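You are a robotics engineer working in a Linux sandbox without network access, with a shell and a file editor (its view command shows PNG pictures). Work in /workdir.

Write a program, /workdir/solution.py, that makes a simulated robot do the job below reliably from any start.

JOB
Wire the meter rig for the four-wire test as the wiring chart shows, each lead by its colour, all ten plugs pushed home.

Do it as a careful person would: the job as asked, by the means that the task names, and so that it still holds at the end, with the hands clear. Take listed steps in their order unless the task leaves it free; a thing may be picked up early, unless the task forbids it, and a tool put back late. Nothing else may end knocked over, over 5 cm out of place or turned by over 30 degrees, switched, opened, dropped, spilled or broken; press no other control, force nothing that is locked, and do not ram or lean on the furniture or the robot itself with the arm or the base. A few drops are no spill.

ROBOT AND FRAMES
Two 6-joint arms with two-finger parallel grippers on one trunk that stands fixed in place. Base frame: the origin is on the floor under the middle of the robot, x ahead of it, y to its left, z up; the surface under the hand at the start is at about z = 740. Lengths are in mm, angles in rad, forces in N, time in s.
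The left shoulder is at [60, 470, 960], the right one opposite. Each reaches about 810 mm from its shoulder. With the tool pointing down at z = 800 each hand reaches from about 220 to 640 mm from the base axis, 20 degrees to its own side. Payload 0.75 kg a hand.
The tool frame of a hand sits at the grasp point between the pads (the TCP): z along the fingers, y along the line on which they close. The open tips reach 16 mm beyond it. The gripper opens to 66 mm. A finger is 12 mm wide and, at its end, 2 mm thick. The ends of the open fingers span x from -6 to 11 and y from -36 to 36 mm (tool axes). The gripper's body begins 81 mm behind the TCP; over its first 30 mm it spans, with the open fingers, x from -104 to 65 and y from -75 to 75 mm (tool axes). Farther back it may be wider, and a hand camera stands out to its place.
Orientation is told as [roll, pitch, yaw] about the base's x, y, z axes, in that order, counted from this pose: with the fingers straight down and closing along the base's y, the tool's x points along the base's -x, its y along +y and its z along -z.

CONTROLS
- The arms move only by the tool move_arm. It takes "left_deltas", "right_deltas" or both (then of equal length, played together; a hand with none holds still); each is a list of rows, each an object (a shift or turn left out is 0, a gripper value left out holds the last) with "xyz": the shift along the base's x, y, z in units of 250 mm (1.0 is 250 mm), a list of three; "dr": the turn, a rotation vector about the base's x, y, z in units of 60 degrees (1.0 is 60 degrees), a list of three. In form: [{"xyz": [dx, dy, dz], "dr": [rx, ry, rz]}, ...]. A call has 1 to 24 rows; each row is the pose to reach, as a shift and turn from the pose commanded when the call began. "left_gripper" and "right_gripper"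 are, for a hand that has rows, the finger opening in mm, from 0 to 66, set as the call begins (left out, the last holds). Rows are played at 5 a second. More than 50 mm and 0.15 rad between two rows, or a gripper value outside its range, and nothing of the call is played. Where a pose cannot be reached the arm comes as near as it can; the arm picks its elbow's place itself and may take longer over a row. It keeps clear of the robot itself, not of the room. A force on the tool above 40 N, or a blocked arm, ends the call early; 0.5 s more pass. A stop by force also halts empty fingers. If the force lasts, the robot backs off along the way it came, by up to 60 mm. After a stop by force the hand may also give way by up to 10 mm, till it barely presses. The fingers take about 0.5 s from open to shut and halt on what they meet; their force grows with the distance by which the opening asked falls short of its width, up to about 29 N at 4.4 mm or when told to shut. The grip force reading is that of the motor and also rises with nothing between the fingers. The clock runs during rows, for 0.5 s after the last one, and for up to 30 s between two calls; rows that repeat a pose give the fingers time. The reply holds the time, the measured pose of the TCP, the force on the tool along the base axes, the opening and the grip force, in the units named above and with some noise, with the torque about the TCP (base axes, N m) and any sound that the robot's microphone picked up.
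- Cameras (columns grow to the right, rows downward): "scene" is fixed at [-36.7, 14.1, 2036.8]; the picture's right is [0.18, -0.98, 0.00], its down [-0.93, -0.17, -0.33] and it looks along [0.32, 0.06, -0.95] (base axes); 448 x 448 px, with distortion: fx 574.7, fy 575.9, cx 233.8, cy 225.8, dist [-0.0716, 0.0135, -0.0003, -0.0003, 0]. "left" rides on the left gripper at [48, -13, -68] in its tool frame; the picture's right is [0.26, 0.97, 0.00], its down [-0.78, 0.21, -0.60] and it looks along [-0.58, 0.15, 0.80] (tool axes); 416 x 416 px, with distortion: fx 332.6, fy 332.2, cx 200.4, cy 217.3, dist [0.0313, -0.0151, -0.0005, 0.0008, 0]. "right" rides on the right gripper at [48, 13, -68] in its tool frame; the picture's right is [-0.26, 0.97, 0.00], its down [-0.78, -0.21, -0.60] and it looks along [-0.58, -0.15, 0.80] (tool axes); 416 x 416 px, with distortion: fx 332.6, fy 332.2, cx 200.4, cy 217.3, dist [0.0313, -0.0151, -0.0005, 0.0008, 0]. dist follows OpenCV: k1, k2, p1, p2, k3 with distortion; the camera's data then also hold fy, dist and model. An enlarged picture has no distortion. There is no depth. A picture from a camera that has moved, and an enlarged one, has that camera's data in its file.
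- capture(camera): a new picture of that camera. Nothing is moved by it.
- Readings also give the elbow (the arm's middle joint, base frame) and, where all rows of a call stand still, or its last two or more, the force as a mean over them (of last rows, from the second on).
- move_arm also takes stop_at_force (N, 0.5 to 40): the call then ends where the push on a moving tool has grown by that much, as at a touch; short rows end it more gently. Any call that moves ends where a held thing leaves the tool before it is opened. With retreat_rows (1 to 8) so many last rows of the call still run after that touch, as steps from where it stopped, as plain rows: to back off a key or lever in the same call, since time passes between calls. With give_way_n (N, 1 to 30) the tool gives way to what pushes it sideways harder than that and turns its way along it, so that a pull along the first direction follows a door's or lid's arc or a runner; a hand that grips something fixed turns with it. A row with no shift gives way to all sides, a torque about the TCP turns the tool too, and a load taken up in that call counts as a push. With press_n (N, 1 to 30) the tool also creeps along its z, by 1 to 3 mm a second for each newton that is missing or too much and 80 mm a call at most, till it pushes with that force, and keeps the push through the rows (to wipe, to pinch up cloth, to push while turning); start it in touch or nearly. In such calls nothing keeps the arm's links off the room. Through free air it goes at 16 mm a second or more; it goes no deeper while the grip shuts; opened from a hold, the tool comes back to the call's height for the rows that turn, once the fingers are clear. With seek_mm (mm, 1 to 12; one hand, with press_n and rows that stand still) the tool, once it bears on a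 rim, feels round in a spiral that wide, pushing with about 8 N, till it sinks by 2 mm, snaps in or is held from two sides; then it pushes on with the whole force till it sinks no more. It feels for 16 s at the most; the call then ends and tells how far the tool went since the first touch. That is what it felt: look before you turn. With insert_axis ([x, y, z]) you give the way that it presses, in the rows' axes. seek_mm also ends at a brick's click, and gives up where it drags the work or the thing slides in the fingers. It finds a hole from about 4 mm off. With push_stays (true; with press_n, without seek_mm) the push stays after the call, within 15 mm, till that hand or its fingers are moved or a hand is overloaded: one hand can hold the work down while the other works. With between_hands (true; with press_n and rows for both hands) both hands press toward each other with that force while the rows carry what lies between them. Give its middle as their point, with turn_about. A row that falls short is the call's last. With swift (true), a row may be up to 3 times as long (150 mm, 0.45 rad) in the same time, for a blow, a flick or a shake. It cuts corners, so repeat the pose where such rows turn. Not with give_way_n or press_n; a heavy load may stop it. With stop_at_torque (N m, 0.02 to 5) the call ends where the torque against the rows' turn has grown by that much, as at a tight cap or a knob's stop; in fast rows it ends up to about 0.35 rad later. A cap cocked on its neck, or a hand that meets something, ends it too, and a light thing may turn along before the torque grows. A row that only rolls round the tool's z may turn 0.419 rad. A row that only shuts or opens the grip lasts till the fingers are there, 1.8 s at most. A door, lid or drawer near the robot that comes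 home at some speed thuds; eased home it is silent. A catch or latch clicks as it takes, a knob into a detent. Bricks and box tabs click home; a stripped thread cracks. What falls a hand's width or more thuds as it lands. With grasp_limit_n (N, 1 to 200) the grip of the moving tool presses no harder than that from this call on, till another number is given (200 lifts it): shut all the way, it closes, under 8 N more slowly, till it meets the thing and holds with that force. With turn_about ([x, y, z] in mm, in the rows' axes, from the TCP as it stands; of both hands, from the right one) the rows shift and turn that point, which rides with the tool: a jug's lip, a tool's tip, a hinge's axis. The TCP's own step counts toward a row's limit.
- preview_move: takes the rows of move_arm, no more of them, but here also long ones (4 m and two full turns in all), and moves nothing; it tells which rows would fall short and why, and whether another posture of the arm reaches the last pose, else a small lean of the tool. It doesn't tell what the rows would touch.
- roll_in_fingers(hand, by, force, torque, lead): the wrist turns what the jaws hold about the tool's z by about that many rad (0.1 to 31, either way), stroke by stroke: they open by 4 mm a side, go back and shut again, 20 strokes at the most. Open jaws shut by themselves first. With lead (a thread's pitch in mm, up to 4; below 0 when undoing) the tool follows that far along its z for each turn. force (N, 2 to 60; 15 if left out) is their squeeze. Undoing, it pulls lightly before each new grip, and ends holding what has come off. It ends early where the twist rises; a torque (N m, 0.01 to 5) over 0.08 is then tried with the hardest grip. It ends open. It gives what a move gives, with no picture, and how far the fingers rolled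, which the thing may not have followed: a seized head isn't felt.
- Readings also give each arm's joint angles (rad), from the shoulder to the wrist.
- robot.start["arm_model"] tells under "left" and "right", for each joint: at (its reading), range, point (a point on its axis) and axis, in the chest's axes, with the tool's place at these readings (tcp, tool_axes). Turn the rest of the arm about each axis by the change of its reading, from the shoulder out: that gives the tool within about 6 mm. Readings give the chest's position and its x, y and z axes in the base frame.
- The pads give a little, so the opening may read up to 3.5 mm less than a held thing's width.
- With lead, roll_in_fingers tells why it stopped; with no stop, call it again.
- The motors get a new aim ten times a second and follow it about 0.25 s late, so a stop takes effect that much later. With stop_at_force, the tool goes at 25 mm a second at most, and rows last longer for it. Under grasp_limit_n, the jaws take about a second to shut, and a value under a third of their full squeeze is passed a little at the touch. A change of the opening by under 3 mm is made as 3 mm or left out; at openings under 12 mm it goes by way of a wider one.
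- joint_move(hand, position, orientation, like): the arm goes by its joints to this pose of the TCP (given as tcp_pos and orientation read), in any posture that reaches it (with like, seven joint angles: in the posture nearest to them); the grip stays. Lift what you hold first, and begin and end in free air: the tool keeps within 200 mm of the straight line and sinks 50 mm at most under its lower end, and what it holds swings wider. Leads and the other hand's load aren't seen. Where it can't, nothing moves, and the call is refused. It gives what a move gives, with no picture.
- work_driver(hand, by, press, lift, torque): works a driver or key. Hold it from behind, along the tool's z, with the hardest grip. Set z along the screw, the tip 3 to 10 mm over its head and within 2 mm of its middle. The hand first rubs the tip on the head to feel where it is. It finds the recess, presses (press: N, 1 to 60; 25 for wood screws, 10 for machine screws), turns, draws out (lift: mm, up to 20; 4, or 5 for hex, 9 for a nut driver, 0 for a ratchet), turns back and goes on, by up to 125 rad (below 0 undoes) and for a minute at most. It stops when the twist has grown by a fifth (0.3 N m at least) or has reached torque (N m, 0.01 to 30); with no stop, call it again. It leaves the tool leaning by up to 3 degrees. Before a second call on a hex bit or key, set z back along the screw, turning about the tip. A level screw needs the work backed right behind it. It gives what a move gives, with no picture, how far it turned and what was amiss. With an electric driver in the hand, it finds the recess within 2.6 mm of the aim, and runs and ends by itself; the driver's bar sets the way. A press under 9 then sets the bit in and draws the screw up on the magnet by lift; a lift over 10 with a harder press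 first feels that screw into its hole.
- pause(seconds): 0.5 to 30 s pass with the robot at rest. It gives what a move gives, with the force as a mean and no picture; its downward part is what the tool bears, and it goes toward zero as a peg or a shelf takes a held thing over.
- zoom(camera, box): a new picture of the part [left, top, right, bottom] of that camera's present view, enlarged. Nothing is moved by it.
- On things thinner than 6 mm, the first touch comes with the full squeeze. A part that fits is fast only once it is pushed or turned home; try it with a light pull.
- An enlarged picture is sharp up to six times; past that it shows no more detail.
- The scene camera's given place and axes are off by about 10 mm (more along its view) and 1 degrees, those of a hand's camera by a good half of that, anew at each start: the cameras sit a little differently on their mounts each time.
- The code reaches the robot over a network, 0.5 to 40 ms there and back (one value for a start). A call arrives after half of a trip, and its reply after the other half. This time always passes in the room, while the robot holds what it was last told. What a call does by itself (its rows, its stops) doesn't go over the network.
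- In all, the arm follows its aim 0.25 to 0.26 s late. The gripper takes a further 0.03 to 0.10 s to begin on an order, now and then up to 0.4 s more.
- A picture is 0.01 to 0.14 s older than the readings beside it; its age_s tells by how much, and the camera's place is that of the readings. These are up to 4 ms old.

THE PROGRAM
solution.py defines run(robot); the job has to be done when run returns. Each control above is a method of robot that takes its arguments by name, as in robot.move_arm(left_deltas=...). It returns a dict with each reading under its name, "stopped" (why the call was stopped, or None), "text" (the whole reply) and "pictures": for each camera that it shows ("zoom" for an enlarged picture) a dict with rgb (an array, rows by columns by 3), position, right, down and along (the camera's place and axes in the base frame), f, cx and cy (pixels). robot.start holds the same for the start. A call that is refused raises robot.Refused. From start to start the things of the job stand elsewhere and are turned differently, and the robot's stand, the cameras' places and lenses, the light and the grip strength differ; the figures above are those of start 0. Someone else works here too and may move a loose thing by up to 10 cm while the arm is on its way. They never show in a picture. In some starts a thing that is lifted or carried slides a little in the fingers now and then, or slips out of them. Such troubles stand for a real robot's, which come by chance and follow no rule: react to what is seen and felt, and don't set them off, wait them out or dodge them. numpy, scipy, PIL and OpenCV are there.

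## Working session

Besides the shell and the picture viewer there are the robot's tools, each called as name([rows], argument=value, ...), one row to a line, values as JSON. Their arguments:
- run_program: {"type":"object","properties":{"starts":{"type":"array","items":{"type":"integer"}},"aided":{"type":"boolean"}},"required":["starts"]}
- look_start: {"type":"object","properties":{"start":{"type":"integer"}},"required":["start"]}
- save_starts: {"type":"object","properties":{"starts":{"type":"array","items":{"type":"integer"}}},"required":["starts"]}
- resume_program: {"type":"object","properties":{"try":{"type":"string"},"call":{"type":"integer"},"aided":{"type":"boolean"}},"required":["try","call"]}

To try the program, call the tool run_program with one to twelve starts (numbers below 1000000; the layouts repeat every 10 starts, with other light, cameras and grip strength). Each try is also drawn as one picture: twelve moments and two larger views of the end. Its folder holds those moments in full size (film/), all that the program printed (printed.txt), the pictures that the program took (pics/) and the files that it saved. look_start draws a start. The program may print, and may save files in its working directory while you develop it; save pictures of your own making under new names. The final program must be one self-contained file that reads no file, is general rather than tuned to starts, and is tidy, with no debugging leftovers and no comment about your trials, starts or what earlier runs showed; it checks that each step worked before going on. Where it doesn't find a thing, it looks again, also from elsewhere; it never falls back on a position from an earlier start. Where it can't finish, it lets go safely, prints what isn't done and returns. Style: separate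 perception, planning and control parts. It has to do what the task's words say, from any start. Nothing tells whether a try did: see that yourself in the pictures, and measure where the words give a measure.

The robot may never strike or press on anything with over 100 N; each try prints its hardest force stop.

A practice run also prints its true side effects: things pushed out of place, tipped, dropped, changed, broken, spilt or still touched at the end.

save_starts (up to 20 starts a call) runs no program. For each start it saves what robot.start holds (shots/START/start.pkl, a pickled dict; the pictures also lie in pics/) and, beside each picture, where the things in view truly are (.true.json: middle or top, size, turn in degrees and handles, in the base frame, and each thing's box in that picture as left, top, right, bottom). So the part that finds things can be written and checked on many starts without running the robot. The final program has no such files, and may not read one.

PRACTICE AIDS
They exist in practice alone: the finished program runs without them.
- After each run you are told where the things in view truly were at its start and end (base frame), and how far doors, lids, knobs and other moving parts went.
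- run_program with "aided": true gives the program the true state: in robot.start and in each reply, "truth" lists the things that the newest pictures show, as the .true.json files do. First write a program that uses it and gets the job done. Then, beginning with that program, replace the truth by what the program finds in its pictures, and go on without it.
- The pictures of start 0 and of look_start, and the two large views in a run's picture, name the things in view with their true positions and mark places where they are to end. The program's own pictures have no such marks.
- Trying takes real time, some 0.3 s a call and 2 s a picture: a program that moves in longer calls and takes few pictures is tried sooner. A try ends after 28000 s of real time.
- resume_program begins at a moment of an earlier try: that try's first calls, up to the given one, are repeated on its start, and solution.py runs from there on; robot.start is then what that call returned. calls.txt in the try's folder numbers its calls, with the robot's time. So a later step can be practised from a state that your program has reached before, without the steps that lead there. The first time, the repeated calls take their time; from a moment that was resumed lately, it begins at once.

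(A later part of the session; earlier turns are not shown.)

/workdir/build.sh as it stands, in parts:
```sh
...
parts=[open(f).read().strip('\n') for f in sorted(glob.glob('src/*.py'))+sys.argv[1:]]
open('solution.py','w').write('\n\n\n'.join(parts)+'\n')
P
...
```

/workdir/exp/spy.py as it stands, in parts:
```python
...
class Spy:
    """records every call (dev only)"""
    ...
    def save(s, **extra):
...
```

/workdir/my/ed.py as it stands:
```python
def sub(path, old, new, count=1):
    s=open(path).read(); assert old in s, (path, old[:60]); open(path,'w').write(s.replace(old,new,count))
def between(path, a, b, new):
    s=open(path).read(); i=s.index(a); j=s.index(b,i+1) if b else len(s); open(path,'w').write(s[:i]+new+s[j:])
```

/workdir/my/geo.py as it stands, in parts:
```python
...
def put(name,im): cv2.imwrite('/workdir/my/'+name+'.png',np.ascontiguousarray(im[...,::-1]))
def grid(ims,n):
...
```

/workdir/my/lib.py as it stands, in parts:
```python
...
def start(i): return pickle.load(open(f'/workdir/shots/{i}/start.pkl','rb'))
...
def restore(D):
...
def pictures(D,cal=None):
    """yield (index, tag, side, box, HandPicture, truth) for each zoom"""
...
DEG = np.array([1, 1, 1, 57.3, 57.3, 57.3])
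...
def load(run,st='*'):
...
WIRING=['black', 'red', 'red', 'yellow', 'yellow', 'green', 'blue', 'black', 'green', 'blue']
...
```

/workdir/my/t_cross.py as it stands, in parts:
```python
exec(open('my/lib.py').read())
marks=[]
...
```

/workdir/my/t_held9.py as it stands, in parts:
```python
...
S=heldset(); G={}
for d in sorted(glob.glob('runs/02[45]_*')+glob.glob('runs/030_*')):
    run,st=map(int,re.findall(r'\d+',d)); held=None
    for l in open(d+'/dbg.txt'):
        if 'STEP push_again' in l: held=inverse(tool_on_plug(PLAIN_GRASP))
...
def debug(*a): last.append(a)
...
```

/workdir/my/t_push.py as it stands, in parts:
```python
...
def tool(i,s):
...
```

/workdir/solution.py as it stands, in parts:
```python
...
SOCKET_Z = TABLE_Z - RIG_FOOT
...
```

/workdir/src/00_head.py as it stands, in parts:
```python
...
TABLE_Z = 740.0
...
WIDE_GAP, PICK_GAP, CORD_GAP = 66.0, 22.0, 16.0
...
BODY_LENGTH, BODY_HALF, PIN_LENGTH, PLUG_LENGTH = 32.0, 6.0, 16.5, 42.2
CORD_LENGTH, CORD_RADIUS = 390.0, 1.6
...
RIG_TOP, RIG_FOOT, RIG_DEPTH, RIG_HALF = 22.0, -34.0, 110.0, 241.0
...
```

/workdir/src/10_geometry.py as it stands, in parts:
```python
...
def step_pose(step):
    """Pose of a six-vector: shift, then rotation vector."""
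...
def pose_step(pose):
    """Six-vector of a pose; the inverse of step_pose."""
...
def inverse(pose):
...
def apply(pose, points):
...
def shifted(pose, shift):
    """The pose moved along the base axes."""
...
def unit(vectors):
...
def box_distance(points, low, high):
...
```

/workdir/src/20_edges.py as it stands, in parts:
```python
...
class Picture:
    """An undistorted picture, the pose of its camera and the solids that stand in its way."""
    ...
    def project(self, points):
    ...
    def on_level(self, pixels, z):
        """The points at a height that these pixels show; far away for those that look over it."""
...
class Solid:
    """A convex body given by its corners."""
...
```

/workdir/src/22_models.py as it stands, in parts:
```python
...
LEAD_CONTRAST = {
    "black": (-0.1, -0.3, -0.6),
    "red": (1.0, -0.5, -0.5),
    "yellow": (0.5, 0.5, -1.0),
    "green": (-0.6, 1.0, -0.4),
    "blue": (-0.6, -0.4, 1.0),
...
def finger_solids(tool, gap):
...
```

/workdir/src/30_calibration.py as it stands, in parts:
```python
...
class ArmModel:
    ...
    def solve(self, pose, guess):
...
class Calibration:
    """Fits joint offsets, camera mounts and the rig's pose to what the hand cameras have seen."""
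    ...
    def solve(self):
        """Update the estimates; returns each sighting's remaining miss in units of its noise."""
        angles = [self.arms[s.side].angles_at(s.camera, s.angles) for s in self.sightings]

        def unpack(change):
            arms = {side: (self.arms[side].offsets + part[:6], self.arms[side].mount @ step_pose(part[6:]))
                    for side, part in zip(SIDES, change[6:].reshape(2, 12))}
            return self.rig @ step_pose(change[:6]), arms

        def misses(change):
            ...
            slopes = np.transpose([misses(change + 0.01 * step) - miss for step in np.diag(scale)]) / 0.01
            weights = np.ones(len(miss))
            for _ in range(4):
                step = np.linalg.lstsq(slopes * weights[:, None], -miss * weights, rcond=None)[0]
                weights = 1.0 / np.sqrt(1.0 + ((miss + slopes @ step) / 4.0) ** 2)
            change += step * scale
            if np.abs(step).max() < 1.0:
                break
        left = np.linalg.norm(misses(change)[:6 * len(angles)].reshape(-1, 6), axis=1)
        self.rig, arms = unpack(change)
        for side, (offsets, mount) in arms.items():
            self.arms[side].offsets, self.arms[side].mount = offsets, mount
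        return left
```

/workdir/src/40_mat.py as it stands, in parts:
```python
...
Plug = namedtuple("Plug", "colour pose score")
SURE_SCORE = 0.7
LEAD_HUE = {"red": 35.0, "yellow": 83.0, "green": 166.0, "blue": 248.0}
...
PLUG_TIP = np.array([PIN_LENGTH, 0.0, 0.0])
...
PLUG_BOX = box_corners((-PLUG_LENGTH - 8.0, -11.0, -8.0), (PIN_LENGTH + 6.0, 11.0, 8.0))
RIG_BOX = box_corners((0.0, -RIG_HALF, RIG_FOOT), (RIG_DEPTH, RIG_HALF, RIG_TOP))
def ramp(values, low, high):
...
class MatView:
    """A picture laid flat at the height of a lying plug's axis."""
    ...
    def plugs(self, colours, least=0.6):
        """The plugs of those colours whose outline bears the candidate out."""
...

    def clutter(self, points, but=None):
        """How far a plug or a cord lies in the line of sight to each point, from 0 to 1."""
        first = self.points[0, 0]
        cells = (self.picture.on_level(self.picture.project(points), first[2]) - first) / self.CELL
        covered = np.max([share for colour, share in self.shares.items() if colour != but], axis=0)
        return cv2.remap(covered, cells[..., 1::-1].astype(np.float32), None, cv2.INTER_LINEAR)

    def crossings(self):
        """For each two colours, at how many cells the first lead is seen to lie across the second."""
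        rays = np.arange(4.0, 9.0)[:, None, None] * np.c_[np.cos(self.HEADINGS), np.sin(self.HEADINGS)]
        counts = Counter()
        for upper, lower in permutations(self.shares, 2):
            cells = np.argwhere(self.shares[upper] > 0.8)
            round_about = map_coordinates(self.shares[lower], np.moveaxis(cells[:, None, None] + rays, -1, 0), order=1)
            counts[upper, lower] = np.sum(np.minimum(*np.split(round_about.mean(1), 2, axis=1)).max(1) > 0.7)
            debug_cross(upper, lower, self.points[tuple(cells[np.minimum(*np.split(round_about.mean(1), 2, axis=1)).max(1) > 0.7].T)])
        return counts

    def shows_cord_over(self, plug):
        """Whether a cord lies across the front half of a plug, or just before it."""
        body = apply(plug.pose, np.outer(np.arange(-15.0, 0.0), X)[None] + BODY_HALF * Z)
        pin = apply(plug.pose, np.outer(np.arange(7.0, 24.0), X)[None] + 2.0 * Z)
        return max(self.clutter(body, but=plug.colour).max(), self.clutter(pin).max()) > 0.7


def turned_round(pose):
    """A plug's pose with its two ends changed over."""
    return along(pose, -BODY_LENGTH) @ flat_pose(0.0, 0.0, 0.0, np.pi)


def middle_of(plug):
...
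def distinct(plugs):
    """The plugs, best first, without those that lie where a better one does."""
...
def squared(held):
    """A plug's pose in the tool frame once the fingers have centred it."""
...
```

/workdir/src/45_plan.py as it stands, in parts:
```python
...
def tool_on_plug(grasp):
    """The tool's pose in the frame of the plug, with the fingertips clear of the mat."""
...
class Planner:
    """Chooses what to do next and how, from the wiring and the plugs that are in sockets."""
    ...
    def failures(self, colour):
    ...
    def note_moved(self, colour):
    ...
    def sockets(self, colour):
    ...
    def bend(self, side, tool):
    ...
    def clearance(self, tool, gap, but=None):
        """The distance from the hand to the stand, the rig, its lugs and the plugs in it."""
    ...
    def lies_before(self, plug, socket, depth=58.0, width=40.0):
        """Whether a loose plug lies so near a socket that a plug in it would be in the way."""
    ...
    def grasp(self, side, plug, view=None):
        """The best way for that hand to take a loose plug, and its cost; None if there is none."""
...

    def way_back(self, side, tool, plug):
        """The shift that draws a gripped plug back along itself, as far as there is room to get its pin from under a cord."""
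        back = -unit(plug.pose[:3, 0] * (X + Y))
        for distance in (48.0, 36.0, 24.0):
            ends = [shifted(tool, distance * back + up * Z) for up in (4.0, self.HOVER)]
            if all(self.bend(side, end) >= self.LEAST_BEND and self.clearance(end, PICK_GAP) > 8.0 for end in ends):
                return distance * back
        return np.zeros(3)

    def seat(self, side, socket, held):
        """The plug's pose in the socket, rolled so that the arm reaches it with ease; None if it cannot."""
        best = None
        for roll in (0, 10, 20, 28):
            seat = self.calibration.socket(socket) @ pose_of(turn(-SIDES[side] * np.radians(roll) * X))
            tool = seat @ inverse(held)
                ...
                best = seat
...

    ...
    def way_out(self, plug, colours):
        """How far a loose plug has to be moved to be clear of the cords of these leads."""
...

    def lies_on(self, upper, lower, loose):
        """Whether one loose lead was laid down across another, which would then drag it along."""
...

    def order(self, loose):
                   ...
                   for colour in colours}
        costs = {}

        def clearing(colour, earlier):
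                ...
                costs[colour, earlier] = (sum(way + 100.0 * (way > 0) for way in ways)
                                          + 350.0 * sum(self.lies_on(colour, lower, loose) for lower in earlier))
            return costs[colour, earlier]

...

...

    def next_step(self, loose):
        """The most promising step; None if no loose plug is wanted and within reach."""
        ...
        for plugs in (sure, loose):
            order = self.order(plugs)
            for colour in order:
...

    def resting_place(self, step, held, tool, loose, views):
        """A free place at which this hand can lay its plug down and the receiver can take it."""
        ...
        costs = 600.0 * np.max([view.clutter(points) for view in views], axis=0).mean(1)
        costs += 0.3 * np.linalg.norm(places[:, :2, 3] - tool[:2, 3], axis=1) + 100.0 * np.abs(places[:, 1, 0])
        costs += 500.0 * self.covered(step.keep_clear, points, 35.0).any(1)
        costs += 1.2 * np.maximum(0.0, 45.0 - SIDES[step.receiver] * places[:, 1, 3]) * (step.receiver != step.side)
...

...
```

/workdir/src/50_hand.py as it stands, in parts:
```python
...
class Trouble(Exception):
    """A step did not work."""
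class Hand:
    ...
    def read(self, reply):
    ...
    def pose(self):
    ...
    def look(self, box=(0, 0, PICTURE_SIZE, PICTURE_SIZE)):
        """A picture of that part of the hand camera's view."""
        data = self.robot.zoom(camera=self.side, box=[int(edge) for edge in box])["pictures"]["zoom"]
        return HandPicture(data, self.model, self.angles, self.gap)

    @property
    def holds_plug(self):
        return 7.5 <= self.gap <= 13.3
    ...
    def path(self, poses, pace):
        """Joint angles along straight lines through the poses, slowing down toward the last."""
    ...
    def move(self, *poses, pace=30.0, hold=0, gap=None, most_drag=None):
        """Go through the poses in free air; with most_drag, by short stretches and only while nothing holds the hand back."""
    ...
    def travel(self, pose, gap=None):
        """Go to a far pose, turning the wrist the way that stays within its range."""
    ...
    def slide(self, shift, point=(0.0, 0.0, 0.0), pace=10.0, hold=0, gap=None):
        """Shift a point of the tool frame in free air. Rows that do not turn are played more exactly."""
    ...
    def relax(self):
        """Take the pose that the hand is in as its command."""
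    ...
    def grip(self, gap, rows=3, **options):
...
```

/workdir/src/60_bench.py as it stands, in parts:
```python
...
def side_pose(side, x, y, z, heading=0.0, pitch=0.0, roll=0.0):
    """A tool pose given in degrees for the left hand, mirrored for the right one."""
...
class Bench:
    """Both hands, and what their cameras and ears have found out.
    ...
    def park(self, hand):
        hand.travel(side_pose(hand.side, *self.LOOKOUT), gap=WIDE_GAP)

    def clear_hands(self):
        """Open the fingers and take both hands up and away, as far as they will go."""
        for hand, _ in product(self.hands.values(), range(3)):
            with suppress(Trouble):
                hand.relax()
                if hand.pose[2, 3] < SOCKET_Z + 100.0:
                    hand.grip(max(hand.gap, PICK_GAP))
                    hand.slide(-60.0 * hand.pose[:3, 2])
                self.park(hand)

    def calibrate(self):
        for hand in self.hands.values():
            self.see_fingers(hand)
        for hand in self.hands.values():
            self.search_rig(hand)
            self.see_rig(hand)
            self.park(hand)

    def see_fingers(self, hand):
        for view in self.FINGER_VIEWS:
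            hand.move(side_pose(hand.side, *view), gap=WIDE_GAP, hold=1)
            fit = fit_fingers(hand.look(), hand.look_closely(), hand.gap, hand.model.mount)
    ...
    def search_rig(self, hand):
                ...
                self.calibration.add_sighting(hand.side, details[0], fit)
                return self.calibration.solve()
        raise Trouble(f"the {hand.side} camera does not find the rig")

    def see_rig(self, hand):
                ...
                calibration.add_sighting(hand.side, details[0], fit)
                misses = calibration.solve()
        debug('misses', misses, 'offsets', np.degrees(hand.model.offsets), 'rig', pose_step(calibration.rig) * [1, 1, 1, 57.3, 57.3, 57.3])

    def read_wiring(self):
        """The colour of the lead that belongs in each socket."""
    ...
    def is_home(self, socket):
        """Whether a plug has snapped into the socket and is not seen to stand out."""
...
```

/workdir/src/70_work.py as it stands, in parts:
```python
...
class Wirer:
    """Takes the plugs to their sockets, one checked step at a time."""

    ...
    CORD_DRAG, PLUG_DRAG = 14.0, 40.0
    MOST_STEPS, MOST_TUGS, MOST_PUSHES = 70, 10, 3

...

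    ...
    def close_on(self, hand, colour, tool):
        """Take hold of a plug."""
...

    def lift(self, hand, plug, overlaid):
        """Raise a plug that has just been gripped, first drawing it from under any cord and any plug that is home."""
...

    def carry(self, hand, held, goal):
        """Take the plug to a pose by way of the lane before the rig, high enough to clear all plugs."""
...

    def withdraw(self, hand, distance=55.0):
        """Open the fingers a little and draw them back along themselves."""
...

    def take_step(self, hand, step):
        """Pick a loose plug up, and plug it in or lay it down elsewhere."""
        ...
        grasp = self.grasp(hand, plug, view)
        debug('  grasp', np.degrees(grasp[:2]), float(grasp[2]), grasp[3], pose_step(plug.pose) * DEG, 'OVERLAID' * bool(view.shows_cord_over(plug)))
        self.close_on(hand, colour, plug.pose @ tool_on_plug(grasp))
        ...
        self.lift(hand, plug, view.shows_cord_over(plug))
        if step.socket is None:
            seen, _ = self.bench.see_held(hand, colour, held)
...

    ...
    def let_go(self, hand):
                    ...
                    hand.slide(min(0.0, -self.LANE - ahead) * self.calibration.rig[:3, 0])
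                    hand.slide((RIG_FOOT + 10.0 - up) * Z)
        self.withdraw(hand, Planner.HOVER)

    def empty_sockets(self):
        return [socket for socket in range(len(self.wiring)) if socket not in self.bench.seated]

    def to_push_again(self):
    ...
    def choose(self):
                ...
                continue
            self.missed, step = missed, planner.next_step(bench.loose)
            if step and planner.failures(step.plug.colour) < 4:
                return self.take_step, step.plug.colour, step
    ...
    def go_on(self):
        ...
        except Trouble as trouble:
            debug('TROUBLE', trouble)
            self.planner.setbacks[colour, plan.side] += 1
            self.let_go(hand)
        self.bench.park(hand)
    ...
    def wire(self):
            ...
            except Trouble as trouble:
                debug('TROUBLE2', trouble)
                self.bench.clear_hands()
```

View /workdir/my/show.png

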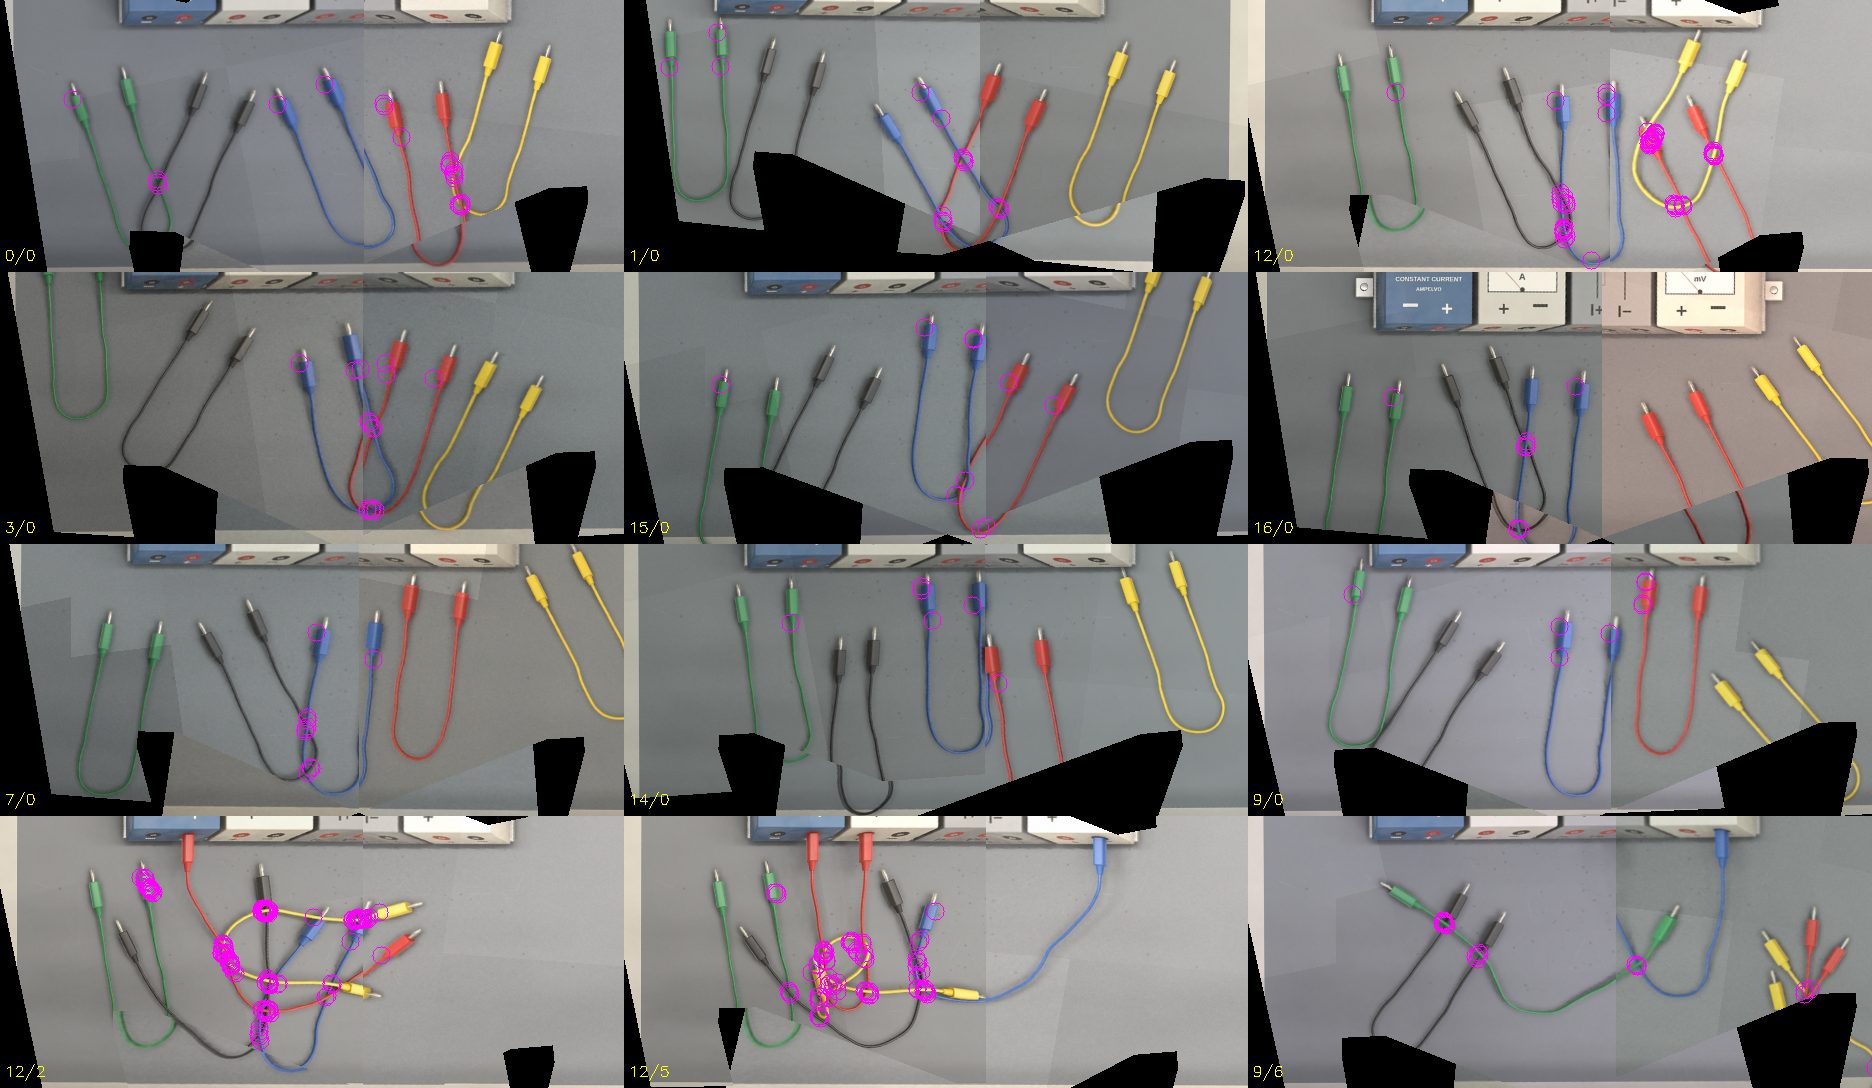

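```bash
cd /workdir && python3 - <<'P'
exec(open('my/ed.py').read())
import re
s=open('src/40_mat.py').read()
s=re.sub(r'\n *debug_cross\(.*','',s); open('src/40_mat.py','w').write(s)
between('src/40_mat.py','    def clutter(self, points, but=None):','    def crossings(self):','''    def clutter(self, points, colours=tuple(LEAD_CONTRAST)):
        """How far a lead of these colours lies in the line of sight to each point, from 0 to 1."""
        first = self.points[0, 0]
        cells = (self.picture.on_level(self.picture.project(points), first[2]) - first) / self.CELL
        covered = np.max([self.shares[colour] for colour in colours], axis=0)
        return cv2.remap(covered, cells[..., 1::-1].astype(np.float32), None, cv2.INTER_LINEAR)

''')
between('src/40_mat.py','    def shows_cord_over(self, plug):','def turned_round(','''    def cover(self, plug):
        """The colours of the leads that lie over a plug's front, over its rear, and where the fingers go down."""
        def leads(first, last, aside, up):
            points = apply(plug.pose, np.outer(np.arange(first, last), X)[None] + (0.0, aside, up))
            return {colour for colour in self.shares if self.clutter(points, [colour]).max() > 0.8}

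        own = {plug.colour}
        return Cover(leads(-18.0, 0.0, 0.0, BODY_HALF) - own | leads(7.0, 24.0, 0.0, 2.0),
                     leads(-52.0, -18.0, 0.0, 3.0) - own,
                     (leads(-28.0, -10.0, 12.0, 4.0) | leads(-28.0, -10.0, -12.0, 4.0)) - own)


''')
sub('src/40_mat.py','SURE_SCORE = 0.7','Cover = namedtuple("Cover", "front rear sides")\nSURE_SCORE = 0.7')
P
cat > my/t_cover.py <<'P'
exec(open('my/lib.py').read())
import re,os
if not os.path.exists('my/grasps.pkl'):
    out=[]
    for d in sorted(glob.glob('runs/02[45]_*')+glob.glob('runs/030_*')):
        run,st=map(int,re.findall(r'\d+',d)); D=load(run,st); cal=restore(D); want={}
        for l in open(d+'/dbg.txt'):
            m=re.match(r'\[\d+\] STEP take_step (\w+)',l)
            if m: colour=m[1]
            m=re.match(r'\[(\d+)\]\s+grasp \[.*?\] \S+ \w+ \[(.*?)\]',l)
            if m: want[int(m[1])-1]=colour,step_pose(np.array([float(x) for x in m[2].split()])/DEG)
        for i,tag,s,box,p,tr in pictures(D,cal):
            if i in want:
                data=dict(p.data,rgb=cv2.imencode('.jpg',p.data['rgb'],[cv2.IMWRITE_JPEG_QUALITY,98,cv2.IMWRITE_JPEG_SAMPLING_FACTOR,cv2.IMWRITE_JPEG_SAMPLING_FACTOR_444])[1])
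                out.append(dict(key=(run,st,i),colour=want[i][0],plug=want[i][1],data=data,pose=p.pose,tool=p.tool,rig=cal.rig))
    pickle.dump(out,open('my/grasps.pkl','wb'))
S=pickle.load(open('my/grasps.pkl','rb')); ims=[]; cal=Calibration(start(0)); n=Counter()
for e in S:
    p=Picture(dict(e['data'],rgb=cv2.imdecode(e['data']['rgb'],1)),e['pose'],finger_solids(e['tool'],66.0)); cal.rig=e['rig']
    plug=Plug(e['colour'],e['plug'],1); m=middle_of(plug)
    c=MatView(p,cal,[Solid(apply(cal.rig,RIG_BOX))],m[:2]-150,m[:2]+150).cover(plug)
    for k,v in c._asdict().items():
        for col in v: n[k,col=='black']+=1
    if c.rear or c.sides:
        u,v=p.project(apply(plug.pose,-20*X)).astype(int); im=cv2.getRectSubPix(p.rgb,(250,250),(float(u),float(v)))
        im=cv2.resize(np.clip(255*(im/255.)**0.8,0,255).astype(np.uint8)[::-1,::-1],(150,150),interpolation=cv2.INTER_AREA)
        f=lambda s:''.join('K' if x=='black' else x[0].upper() for x in s)
        cv2.putText(im,f"{f([e['colour']])} f{f(c.front)} r{f(c.rear)} s{f(c.sides)}",(2,12),0,0.45,(255,0,255),1); ims.append(im)
print(len(S),len(ims),n); put('show',grid(ims[:84],12))
P
python3 my/t_cover.py
```

```text
300 50 Counter({('sides', False): 37, ('front', False): 32, ('rear', False): 21, ('front', True): 20, ('rear', True): 7, ('sides', True): 6})
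```

View /workdir/my/show.png

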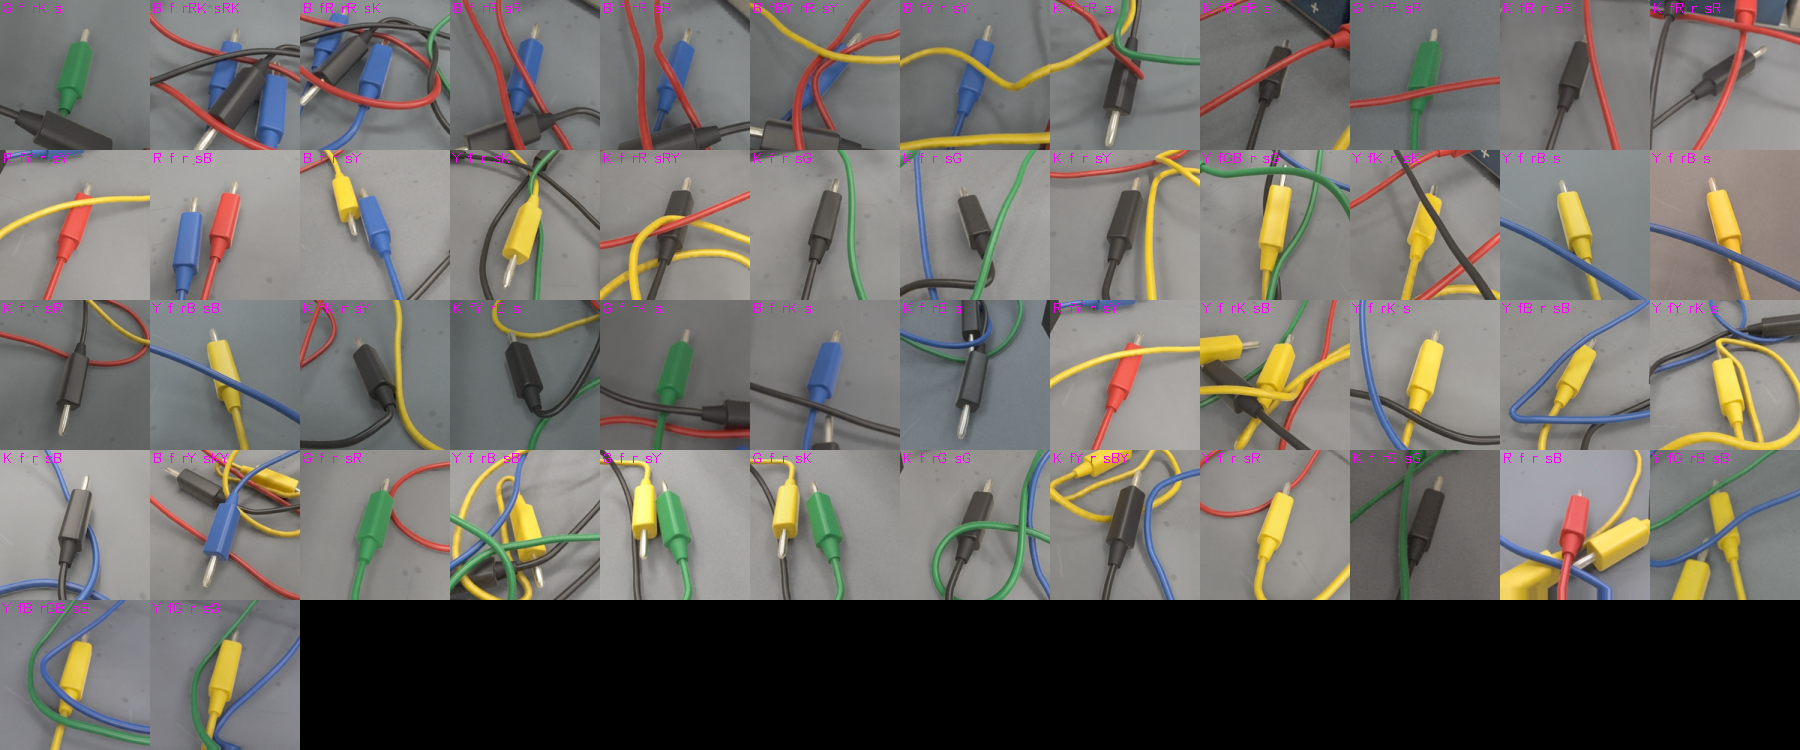

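```bash
cd /workdir && python3 - <<'P'
exec(open('my/ed.py').read())
between('src/40_mat.py','    def cover(self, plug):','def turned_round(','''    def cover(self, plug):
        """The colours of the leads that lie across a plug's front, and across its rear."""
        def leads(first, last, aside, up):
            points = apply(plug.pose, np.outer(np.arange(first, last), X)[None] + (0.0, aside, up))
            return {colour for colour in self.shares if self.clutter(points, [colour]).max() > 0.8}

        on_pin = leads(5.0, 26.0, 4.0, 2.0) & leads(5.0, 26.0, -4.0, 2.0)
        return Cover((leads(-18.0, 0.0, 0.0, BODY_HALF) - {plug.colour}) | on_pin, leads(-52.0, -18.0, 0.0, 3.0) - {plug.colour})


''')
sub('src/40_mat.py','"front rear sides"','"front rear"')
sub('my/t_cover.py',"if c.rear or c.sides:","if c.front:")
sub('my/t_cover.py'," s{f(c.sides)}","")

between('src/45_plan.py','    def way_back(self, side, tool, plug):','    def seat(self, side','''    def way_from_under(self, side, tool, plug, cover):
        """The shift that draws a gripped plug from under any cord and any plug that is home; None if there is no such."""
        into = inverse(self.calibration.rig)
        overhang = max(apply(into @ plug.pose, PLUG_BOX)[:, 0]) + PLUG_LENGTH
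        back = -self.calibration.rig[:3, 0] * max(0.0, overhang) * any(self.lies_before(plug, socket, 85.0, 35.0)
                                                                       for socket in self.seated)
        if not (cover.front or cover.rear):
            return back
        for distance in (48.0, 36.0, 24.0) * (not (cover.front and cover.rear)):
            way = back + distance * unit(plug.pose[:3, 0] * (X + Y)) * (1.0 if cover.rear else -1.0)
            ends = [shifted(tool, way + up * Z) for up in (4.0, self.HOVER)]
            room = box_distance(apply(into, apply(plug.pose, PLUG_TIP) + way), RIG_BOX.min(0), RIG_BOX.max(0))
            if (cover.front or room > PLUG_LENGTH) and all(
                    self.bend(side, end) >= self.LEAST_BEND and self.clearance(end, PICK_GAP) > 8.0 for end in ends):
                return way
        return None

    def is_anchored(self, colour):
        return any(socket in self.seated for socket in self.sockets(colour))

''')
between('src/45_plan.py','    def lies_on(self, upper, lower, loose):','        costs = {}','''    def lies_on(self, upper, lower, loose, crossings):
        """How far one lead is seen to lie across another, or was laid down so, from 0 to 1."""
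        above, below = ([middle_of(plug)[1] for plug in loose if plug.colour == colour] for colour in (upper, lower))
        laid = self.layers[upper] > self.layers[lower] and min(above) < max(below) and min(below) < max(above)
        return ramp(crossings[upper, lower] - crossings[lower, upper] + 40.0 * laid, 8.0, 48.0)

    def order(self, loose, crossings):
        """The order of the unfinished leads in which they get least in each other's way."""
        colours = sorted({plug.colour for plug in loose})
        urgency = {colour: 400.0 * self.is_anchored(colour) + 200.0 * (colour == self.last_colour)
                   + 5.0 * self.asides[colour] - 120.0 * self.failures(colour) for colour in colours}
''')
sub('src/45_plan.py','self.lies_on(colour, lower, loose) for','self.lies_on(colour, lower, loose, crossings) for')
sub('src/45_plan.py','350.0 * sum(self.lies_on','450.0 * sum(self.lies_on')
sub('src/45_plan.py','def next_step(self, loose):','def next_step(self, loose, crossings):')
sub('src/45_plan.py','order = self.order(plugs)','order = self.order(plugs, crossings)')
sub('src/45_plan.py','''        costs += 0.3 * np.linalg.norm(places[:, :2, 3] - tool[:2, 3], axis=1) + 100.0 * np.abs(places[:, 1, 0])
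''','''        costs += 0.3 * np.linalg.norm(places[:, :2, 3] - tool[:2, 3], axis=1) + 70.0 * np.abs(places[:, 1, 0])
        costs += self.kinking(step.plug, places, loose)
''')
sub('src/45_plan.py','''    def resting_place(self''','''    def kinking(self, plug, places, loose):
        """How far laying a plug down at each of these places would push its cord back on itself."""
        ends = [other.pose for other in loose if other.colour == plug.colour]
        ends += [self.calibration.socket(socket) for socket in self.sockets(plug.colour) if socket in self.seated]
        bight = np.mean([apply(end, -0.45 * CORD_LENGTH * X) for end in ends], axis=0)
        ways = (places[:, :3, 3] - bight) * (X + Y)
        slack = np.linalg.norm(plug.pose[:2, 3] - bight[:2]) - np.linalg.norm(ways, axis=1)
        return 0.8 * np.maximum(0.0, slack) + 70.0 * (1.0 - np.sum(unit(ways) * places[:, :3, 0], axis=1))

    def resting_place(self''')

between('src/70_work.py','    def lift(self, hand, plug, overlaid):','    def carry(','''    def lift(self, hand, way):
        """Raise a plug that has just been gripped, after drawing it that way along the mat."""
        if way.any():
            hand.slide(4.0 * Z)
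            hand.slide(way, pace=7.0)
        hand.slide((self.LIFT - 4.0 * way.any()) * Z, hold=1)

''')
between('src/70_work.py','''        debug('  grasp', np.degrees''','''        if step.socket is None:''','''        tool, cover = plug.pose @ tool_on_plug(grasp), view.cover(plug)
        way = self.planner.way_from_under(hand.side, tool, plug, cover)
        debug('  grasp', np.degrees(grasp[:2]), float(grasp[2]), grasp[3], pose_step(plug.pose) * DEG, 'OVERLAID' * bool(cover.front or cover.rear), cover, way)
        if way is None and self.had_better_tug(colour, cover):
            self.planner.setbacks[colour, hand.side] += self.MOST_FAILURES
            raise Trouble(f"the {colour} plug lies under a lead that is plugged in")
        self.close_on(hand, colour, tool)
        held = squared(inverse(hand.pose) @ plug.pose)
        self.planner.note_moved(colour)
        self.lift(hand, np.zeros(3) if way is None else way)
''')
sub('src/70_work.py','''    def take_step(self, hand, step):''','''    def had_better_tug(self, colour, cover):
        """Whether lifting a covered plug would strain a lead that is plugged in, and its cord is still to be tried."""
        return (any(self.planner.is_anchored(other) for other in (cover.front | cover.rear) - {colour})
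                and self.planner.failures(colour) < self.MOST_FAILURES and len(self.planner.pinched) < self.MOST_TUGS // 2)

    def take_step(self, hand, step):''')
sub('src/70_work.py','MOST_STEPS, MOST_TUGS, MOST_PUSHES = 70, 10, 3','MOST_STEPS, MOST_FAILURES, MOST_TUGS, MOST_PUSHES = 70, 4, 10, 3')
sub('src/70_work.py','planner.failures(step.plug.colour) < 4:','planner.failures(step.plug.colour) < self.MOST_FAILURES:')
sub('src/70_work.py','''            self.missed, step = missed, planner.next_step(bench.loose)
''','''            crossings = sum((view.crossings() for view in bench.views), Counter())
            debug('cross', {f'{a[:3]}>{b[:3]}': int(n - crossings[b, a]) for (a, b), n in crossings.items() if n - crossings[b, a] > 8})
            self.missed, step = missed, planner.next_step(bench.loose, crossings)
''')
sub('src/70_work.py','''                    hand.slide((RIG_FOOT + 10.0 - up) * Z)
        self.withdraw(hand, Planner.HOVER)
''','''                    hand.slide((RIG_FOOT + 10.0 - up) * Z)
        self.withdraw(hand, Planner.HOVER)
        for _ in range(3):  # a cord that has caught round the fingers drops off only as they rise
            if hand.pose[2, 3] < TABLE_Z + 180.0 and self.planner.bend(hand.side, shifted(hand.pose, 35.0 * Z)) > 0.4:
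                hand.move(shifted(hand.pose, 35.0 * Z))
''')
sub('src/60_bench.py','''        hand.travel(side_pose(hand.side, *self.LOOKOUT), gap=WIDE_GAP)
''','''        hand.travel(side_pose(hand.side, *self.LOOKOUT))
        hand.grip(WIDE_GAP)
''')
P
python3 my/t_cover.py; grep -n "def bend\|shows_cord_over\|way_back" src/*.py; cat my/t_plan.py | head -30
```

```text
300 44 Counter({('front', False): 31, ('rear', False): 21, ('front', True): 19, ('rear', True): 7})
src/30_calibration.py:36:    def bend(self, pose):
src/45_plan.py:51:    def bend(self, side, tool):
exec(open('my/lib.py').read())
for st in (1,2,3,6,14,15,17,19):
    D=pickle.load(open(f'runs/013_start{st}/log.pkl','rb')); cal=restore(D); T={}
    for l in D['log']:
        for t in l[2].get('truth') or []:
            if t['name'].endswith('plug'): T[t['name'],round(t['centre'][1]/10)]=t
    loose=distinct([Plug(t['name'].split()[0],along(flat_pose(*t['centre'][:2],cal.mat_z(*t['centre'][:2])+6,np.radians(t['yaw']+90)),12.5),0.9) for t in T.values()])
    pl=Planner(cal,WIRING,{}); t=time.time(); o=pl.order(loose); s=pl.next_step(loose)
    print(st,len(loose),[c[:3] for c in o],'parks',[(p.colour[:3],int(w)) for p in loose for w in [pl.way_out(p,o[:o.index(p.colour)])] if w],s.plug.colour,s[1:],round(time.time()-t,2))
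```

View /workdir/my/show.png

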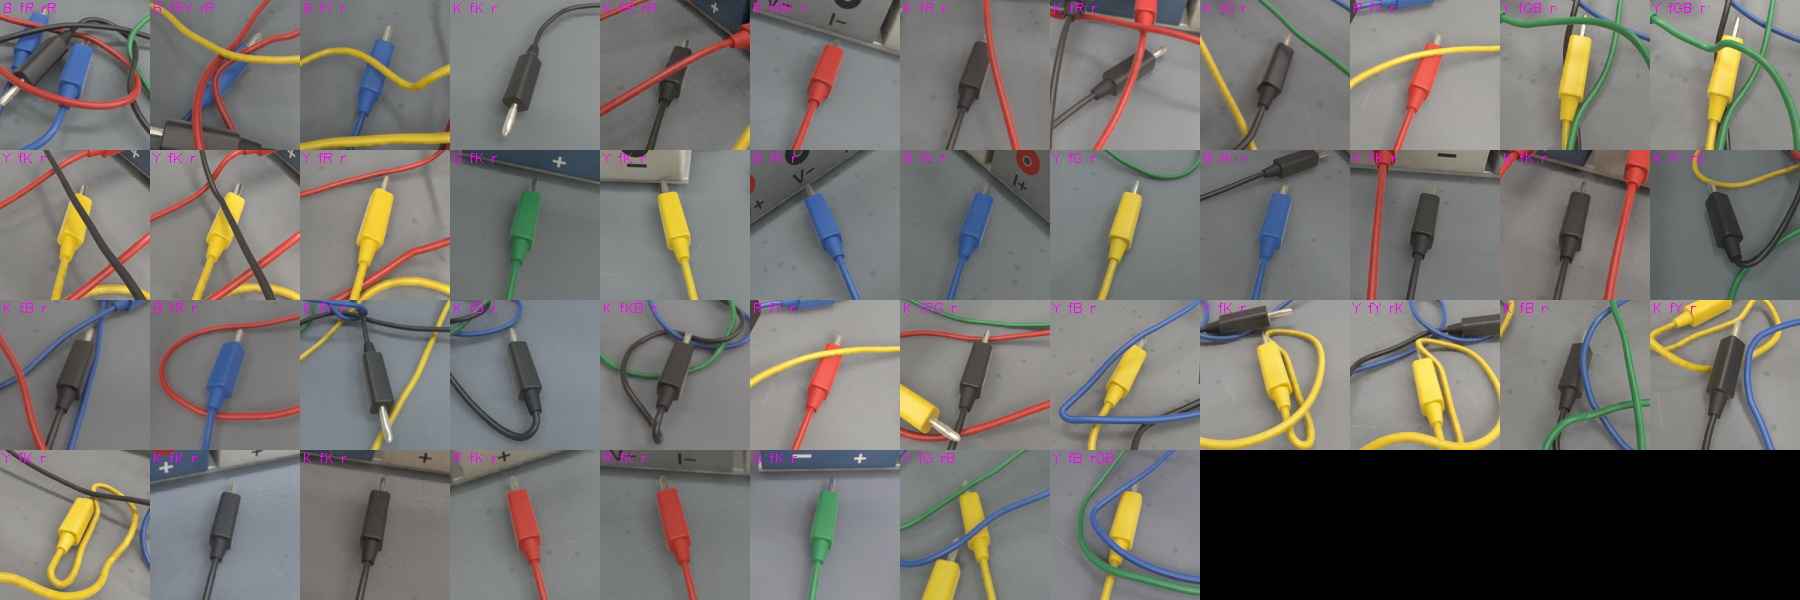

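```bash
cd /workdir && python3 - <<'P'
exec(open('my/ed.py').read())
between('src/45_plan.py','    def way_from_under(self, side, tool, plug, cover):','    def is_anchored(','''    def way_from_under_plugs(self, plug):
        """The shift that draws a loose plug from under those that are home."""
        rig = self.calibration.rig
        overhang = max(apply(inverse(rig) @ plug.pose, PLUG_BOX)[:, 0]) + PLUG_LENGTH
        under = overhang > 0 and any(self.lies_before(plug, socket, 85.0, 35.0) for socket in self.seated)
        return -overhang * rig[:3, 0] * under

    def way_from_under_cords(self, side, tool, plug, cover):
        """The shift along itself that draws a gripped plug from under the cords over it; None if there is no such."""
        if bool(cover.front) == bool(cover.rear):
            return None if cover.front else np.zeros(3)
        for distance in (48.0, 36.0, 24.0):
            way = (distance if cover.rear else -distance) * unit(plug.pose[:3, 0] * (X + Y))
            ends = [shifted(tool, way + up * Z) for up in (4.0, self.HOVER)]
            tip = apply(inverse(self.calibration.rig), apply(plug.pose, PLUG_TIP) + way)
            if (cover.front or box_distance(tip, RIG_BOX.min(0), RIG_BOX.max(0)) > PLUG_LENGTH) and all(
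                    self.bend(side, end) >= self.LEAST_BEND and self.clearance(end, PICK_GAP) > 8.0 for end in ends):
                return way
        return None

''')
sub('src/70_work.py','self.planner.way_from_under(hand.side','self.planner.way_from_under_cords(hand.side')
sub('src/70_work.py','self.lift(hand, np.zeros(3) if way is None else way)','self.lift(hand, plug, np.zeros(3) if way is None else way)')
sub('src/70_work.py','''    def lift(self, hand, way):
        """Raise a plug that has just been gripped, after drawing it that way along the mat."""
''','''    def lift(self, hand, plug, way):
        """Raise a plug that has just been gripped, first drawing it along the mat from under what is over it."""
        way = max(way, self.planner.way_from_under_plugs(plug), key=np.linalg.norm)
''')
P
cat > my/t_order.py <<'P'
exec(open('my/lib.py').read())
for run,st in ((24,0),(24,1),(25,12),(24,3),(25,14),(25,15),(25,16),(24,7),(25,18),(30,9)):
    D=load(run,st); cal=restore(D); g=[]
    for i,tag,s,box,p,tr in pictures(D,cal):
        if tag=='survey': g.append(p)
        if len(g)==8: break
    views=[MatView(p,cal,[Solid(apply(cal.rig,RIG_BOX))]) for p in g]
    loose=distinct([p for v in views for p in v.plugs(set(WIRING))]); C=sum((v.crossings() for v in views),Counter())
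    pl=Planner(cal,WIRING,{}); f=lambda o:''.join('K' if x=='black' else x[0].upper() for x in o)
    for c in (Counter(),C):
        o=pl.order(loose,c); print(st,len(loose),f(o),[(f([p.colour]),int(w)) for p in loose for w in [pl.way_out(p,o[:o.index(p.colour)])] if w],{f([a,b]):int(n-c[b,a]) for (a,b),n in c.items() if n-c[b,a]>8})
P
python3 my/t_order.py
```

```text
0 10 RBGKY [('K', 20), ('Y', 40), ('K', 60)] {}
0 10 RBGKY [('K', 20), ('Y', 40), ('K', 60)] {'RY': 32}
1 10 RBGKY [('K', 40), ('K', 40)] {}
1 10 RBGKY [('K', 40), ('K', 40)] {'BR': 11}
12 12 KRYBG [('B', 60), ('B', 160), ('G', 40), ('R', 20)] {}
12 12 YBGKR [('B', 40), ('K', 40), ('R', 100), ('R', 60), ('K', 40)] {'YR': 85, 'BK': 28}
3 10 RBKGY [('Y', 40), ('K', 40), ('K', 60)] {}
3 10 RBKGY [('Y', 40), ('K', 40), ('K', 60)] {'BR': 17}
14 11 RBGKY [('K', 40), ('Y', 20), ('G', 20)] {}
14 11 RBGKY [('K', 40), ('Y', 20), ('G', 20)] {}
15 10 RBGKY [('K', 20), ('K', 60)] {}
15 10 RBGKY [('K', 20), ('K', 60)] {}
16 10 RBGKY [('K', 80), ('K', 20)] {}
16 10 RBGKY [('K', 80), ('K', 20)] {'BK': 21}
7 10 RBGKY [('K', 60), ('K', 20)] {}
7 10 RBGKY [('K', 60), ('K', 20)] {}
18 10 RBGKY [('K', 20), ('K', 60)] {}
18 10 RBGKY [('K', 20), ('K', 60)] {}
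9 10 BGKRY [('R', 140), ('Y', 40), ('R', 80)] {}
9 10 BGKRY [('R', 140), ('Y', 40), ('R', 80)] {}
```

```bash
cd /workdir && cat > src/80_run.py <<'P'
def run(robot):
    bench = Bench(robot)
    debug_keep(bench)
    try:
        bench.calibrate()
        wiring = bench.read_wiring()
    except Trouble as trouble:
        bench.clear_hands()
        print(f"Not done: no lead is plugged in, for {trouble}.")
        return
    Wirer(bench, wiring).wire()
    bench.clear_hands()
    undone = [socket for socket in range(len(wiring)) if not bench.is_home(socket)]
    for socket in undone:
        print(f"Not done: no {wiring[socket]} plug is known to be home in socket {socket + 1} from the left.")
    if not undone:
        print("All ten plugs are home.")
P
cat > exp/e12.py <<'P'
real_run = run
def run(robot):
    robot = Spy(robot)
    try:
        real_run(robot); print('cpu', round(time.process_time()))
    finally:
        cal = KEPT[0].calibration
        robot.save(cal=(cal.rig, {s: (a.offsets, a.mount, a.told_mount) for s, a in cal.arms.items()}))
P
cat >> exp/spy.py <<'P'
KEPT = []
def debug_keep(b): KEPT.append(b)
P
echo "def debug_keep(*a): pass" >> my/lib.py
cat > final.sh <<'P'
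#!/bin/bash
# builds the final solution.py: src without the debug lines
cd /workdir
python3 - <<'Q'
import glob,re,ast
text='\n\n\n'.join(open(f).read().strip('\n') for f in sorted(glob.glob('src/*.py')))+'\n'
text=re.sub(r'^ *debug\w*\(.*\n','',text,flags=re.M)
assert 'debug' not in text and 'DEG' not in text
ast.parse(text); open('solution.py','w').write(text)
print(len(text.splitlines()),'lines; longest',max(map(len,text.splitlines())))
Q
P
chmod +x final.sh; python3 - <<'P'
exec(open('my/ed.py').read())
sub('src/60_bench.py','misses = calibration.solve()','calibration.solve()')
sub('src/60_bench.py',"debug('misses', misses, 'offsets'","debug('offsets'")
sub('src/30_calibration.py','''"""Update the estimates; returns each sighting's remaining miss in units of its noise."""''','"""Update the estimates by robust least squares."""')
sub('src/30_calibration.py','''        left = np.linalg.norm(misses(change)[:6 * len(angles)].reshape(-1, 6), axis=1)
''','')
sub('src/30_calibration.py','''        return left
''','')
sub('src/70_work.py','''            debug('TROUBLE', trouble)
''','''            debug('TROUBLE', trouble)
            print(f"Letting go, for {trouble}.")
''')
sub('src/70_work.py','''                debug('TROUBLE2', trouble)
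''','''                debug('TROUBLE2', trouble)
                print(f"Clearing the hands, for {trouble}.")
''')
sub('src/50_hand.py','''        data = self.robot.zoom(camera=self.side, box=[int(edge) for edge in box])["pictures"]["zoom"]
''','''        try:
            data = self.robot.zoom(camera=self.side, box=[int(edge) for edge in box])["pictures"]["zoom"]
        except self.robot.Refused as refusal:
            raise Trouble(f"a picture of the {self.side} camera was refused: {refusal}") from refusal
''')
sub('src/60_bench.py','''        for hand, _ in product(self.hands.values(), range(3)):
            with suppress(Trouble):
                hand.relax()
                if hand.pose[2, 3] < SOCKET_Z + 100.0:
                    hand.grip(max(hand.gap, PICK_GAP))
                    hand.slide(-60.0 * hand.pose[:3, 2])
                self.park(hand)
''','''        for hand in self.hands.values():
            for _ in range(3):
                with suppress(Trouble):
                    if hand.pose[2, 3] < SOCKET_Z + 100.0:
                        hand.relax()
                        hand.grip(max(hand.gap, PICK_GAP))
                        hand.slide(-60.0 * hand.pose[:3, 2])
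                    self.park(hand)
                    break
''')
P
./final.sh && ./build.sh exp/spy.py exp/e12.py && cat my/sum.py
```

```text
2145 lines; longest 129
2222 solution.py
import sys,re,glob
for d in sorted(glob.glob(f'/workdir/runs/{int(sys.argv[1]):03d}_start*')):
    if len(sys.argv)>2 and d.split('start')[-1] not in sys.argv[2:]: continue
    out=[]
    for l in open(d+'/dbg.txt'):
        n=l.split(']')[0][1:]
        m=re.search(r'STEP (\w+) (\w+) \[.*?\] \((\w+), .(\w)',l)
        if m: out.append(f"\n  {n}" *(len(out)%14==0 or 0)+f" {'AGAIN ' if m[1]=='push_again' else ''}{'K' if m[2]=='black' else m[2][0].upper()}{'>' if m[3]=='None' else m[3]}{m[4]}")
        elif 'STEP push_again' in l: out.append(' AGAIN'+l.split('push_again')[1].strip().replace('Push',''))
        elif 'STEP tug' in l: out.append(f" TUG({l.split()[3]}@{n})")
        elif 'TROUBLE' in l: out[-1]+=f"[{n}:{re.sub(r'the |plug ','',l.split('TROUBLE')[1].strip())[:34]}]"
        elif 'pushed' in l: out[-1]+=('' if 'snap' in l else f'(jam{n})')+('(STOP)' if 'STOP' in l else '')+('(pop)' if 'pop' in l else '')
        elif 'OVERLAID' in l: out[-1]+='~'
        elif 'RIDDEN' in l: out[-1]+='(ridden)'
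        elif '  rim' in l: out[-1]+='(rim)'
    print(d.split('/')[-1],''.join(out))
```

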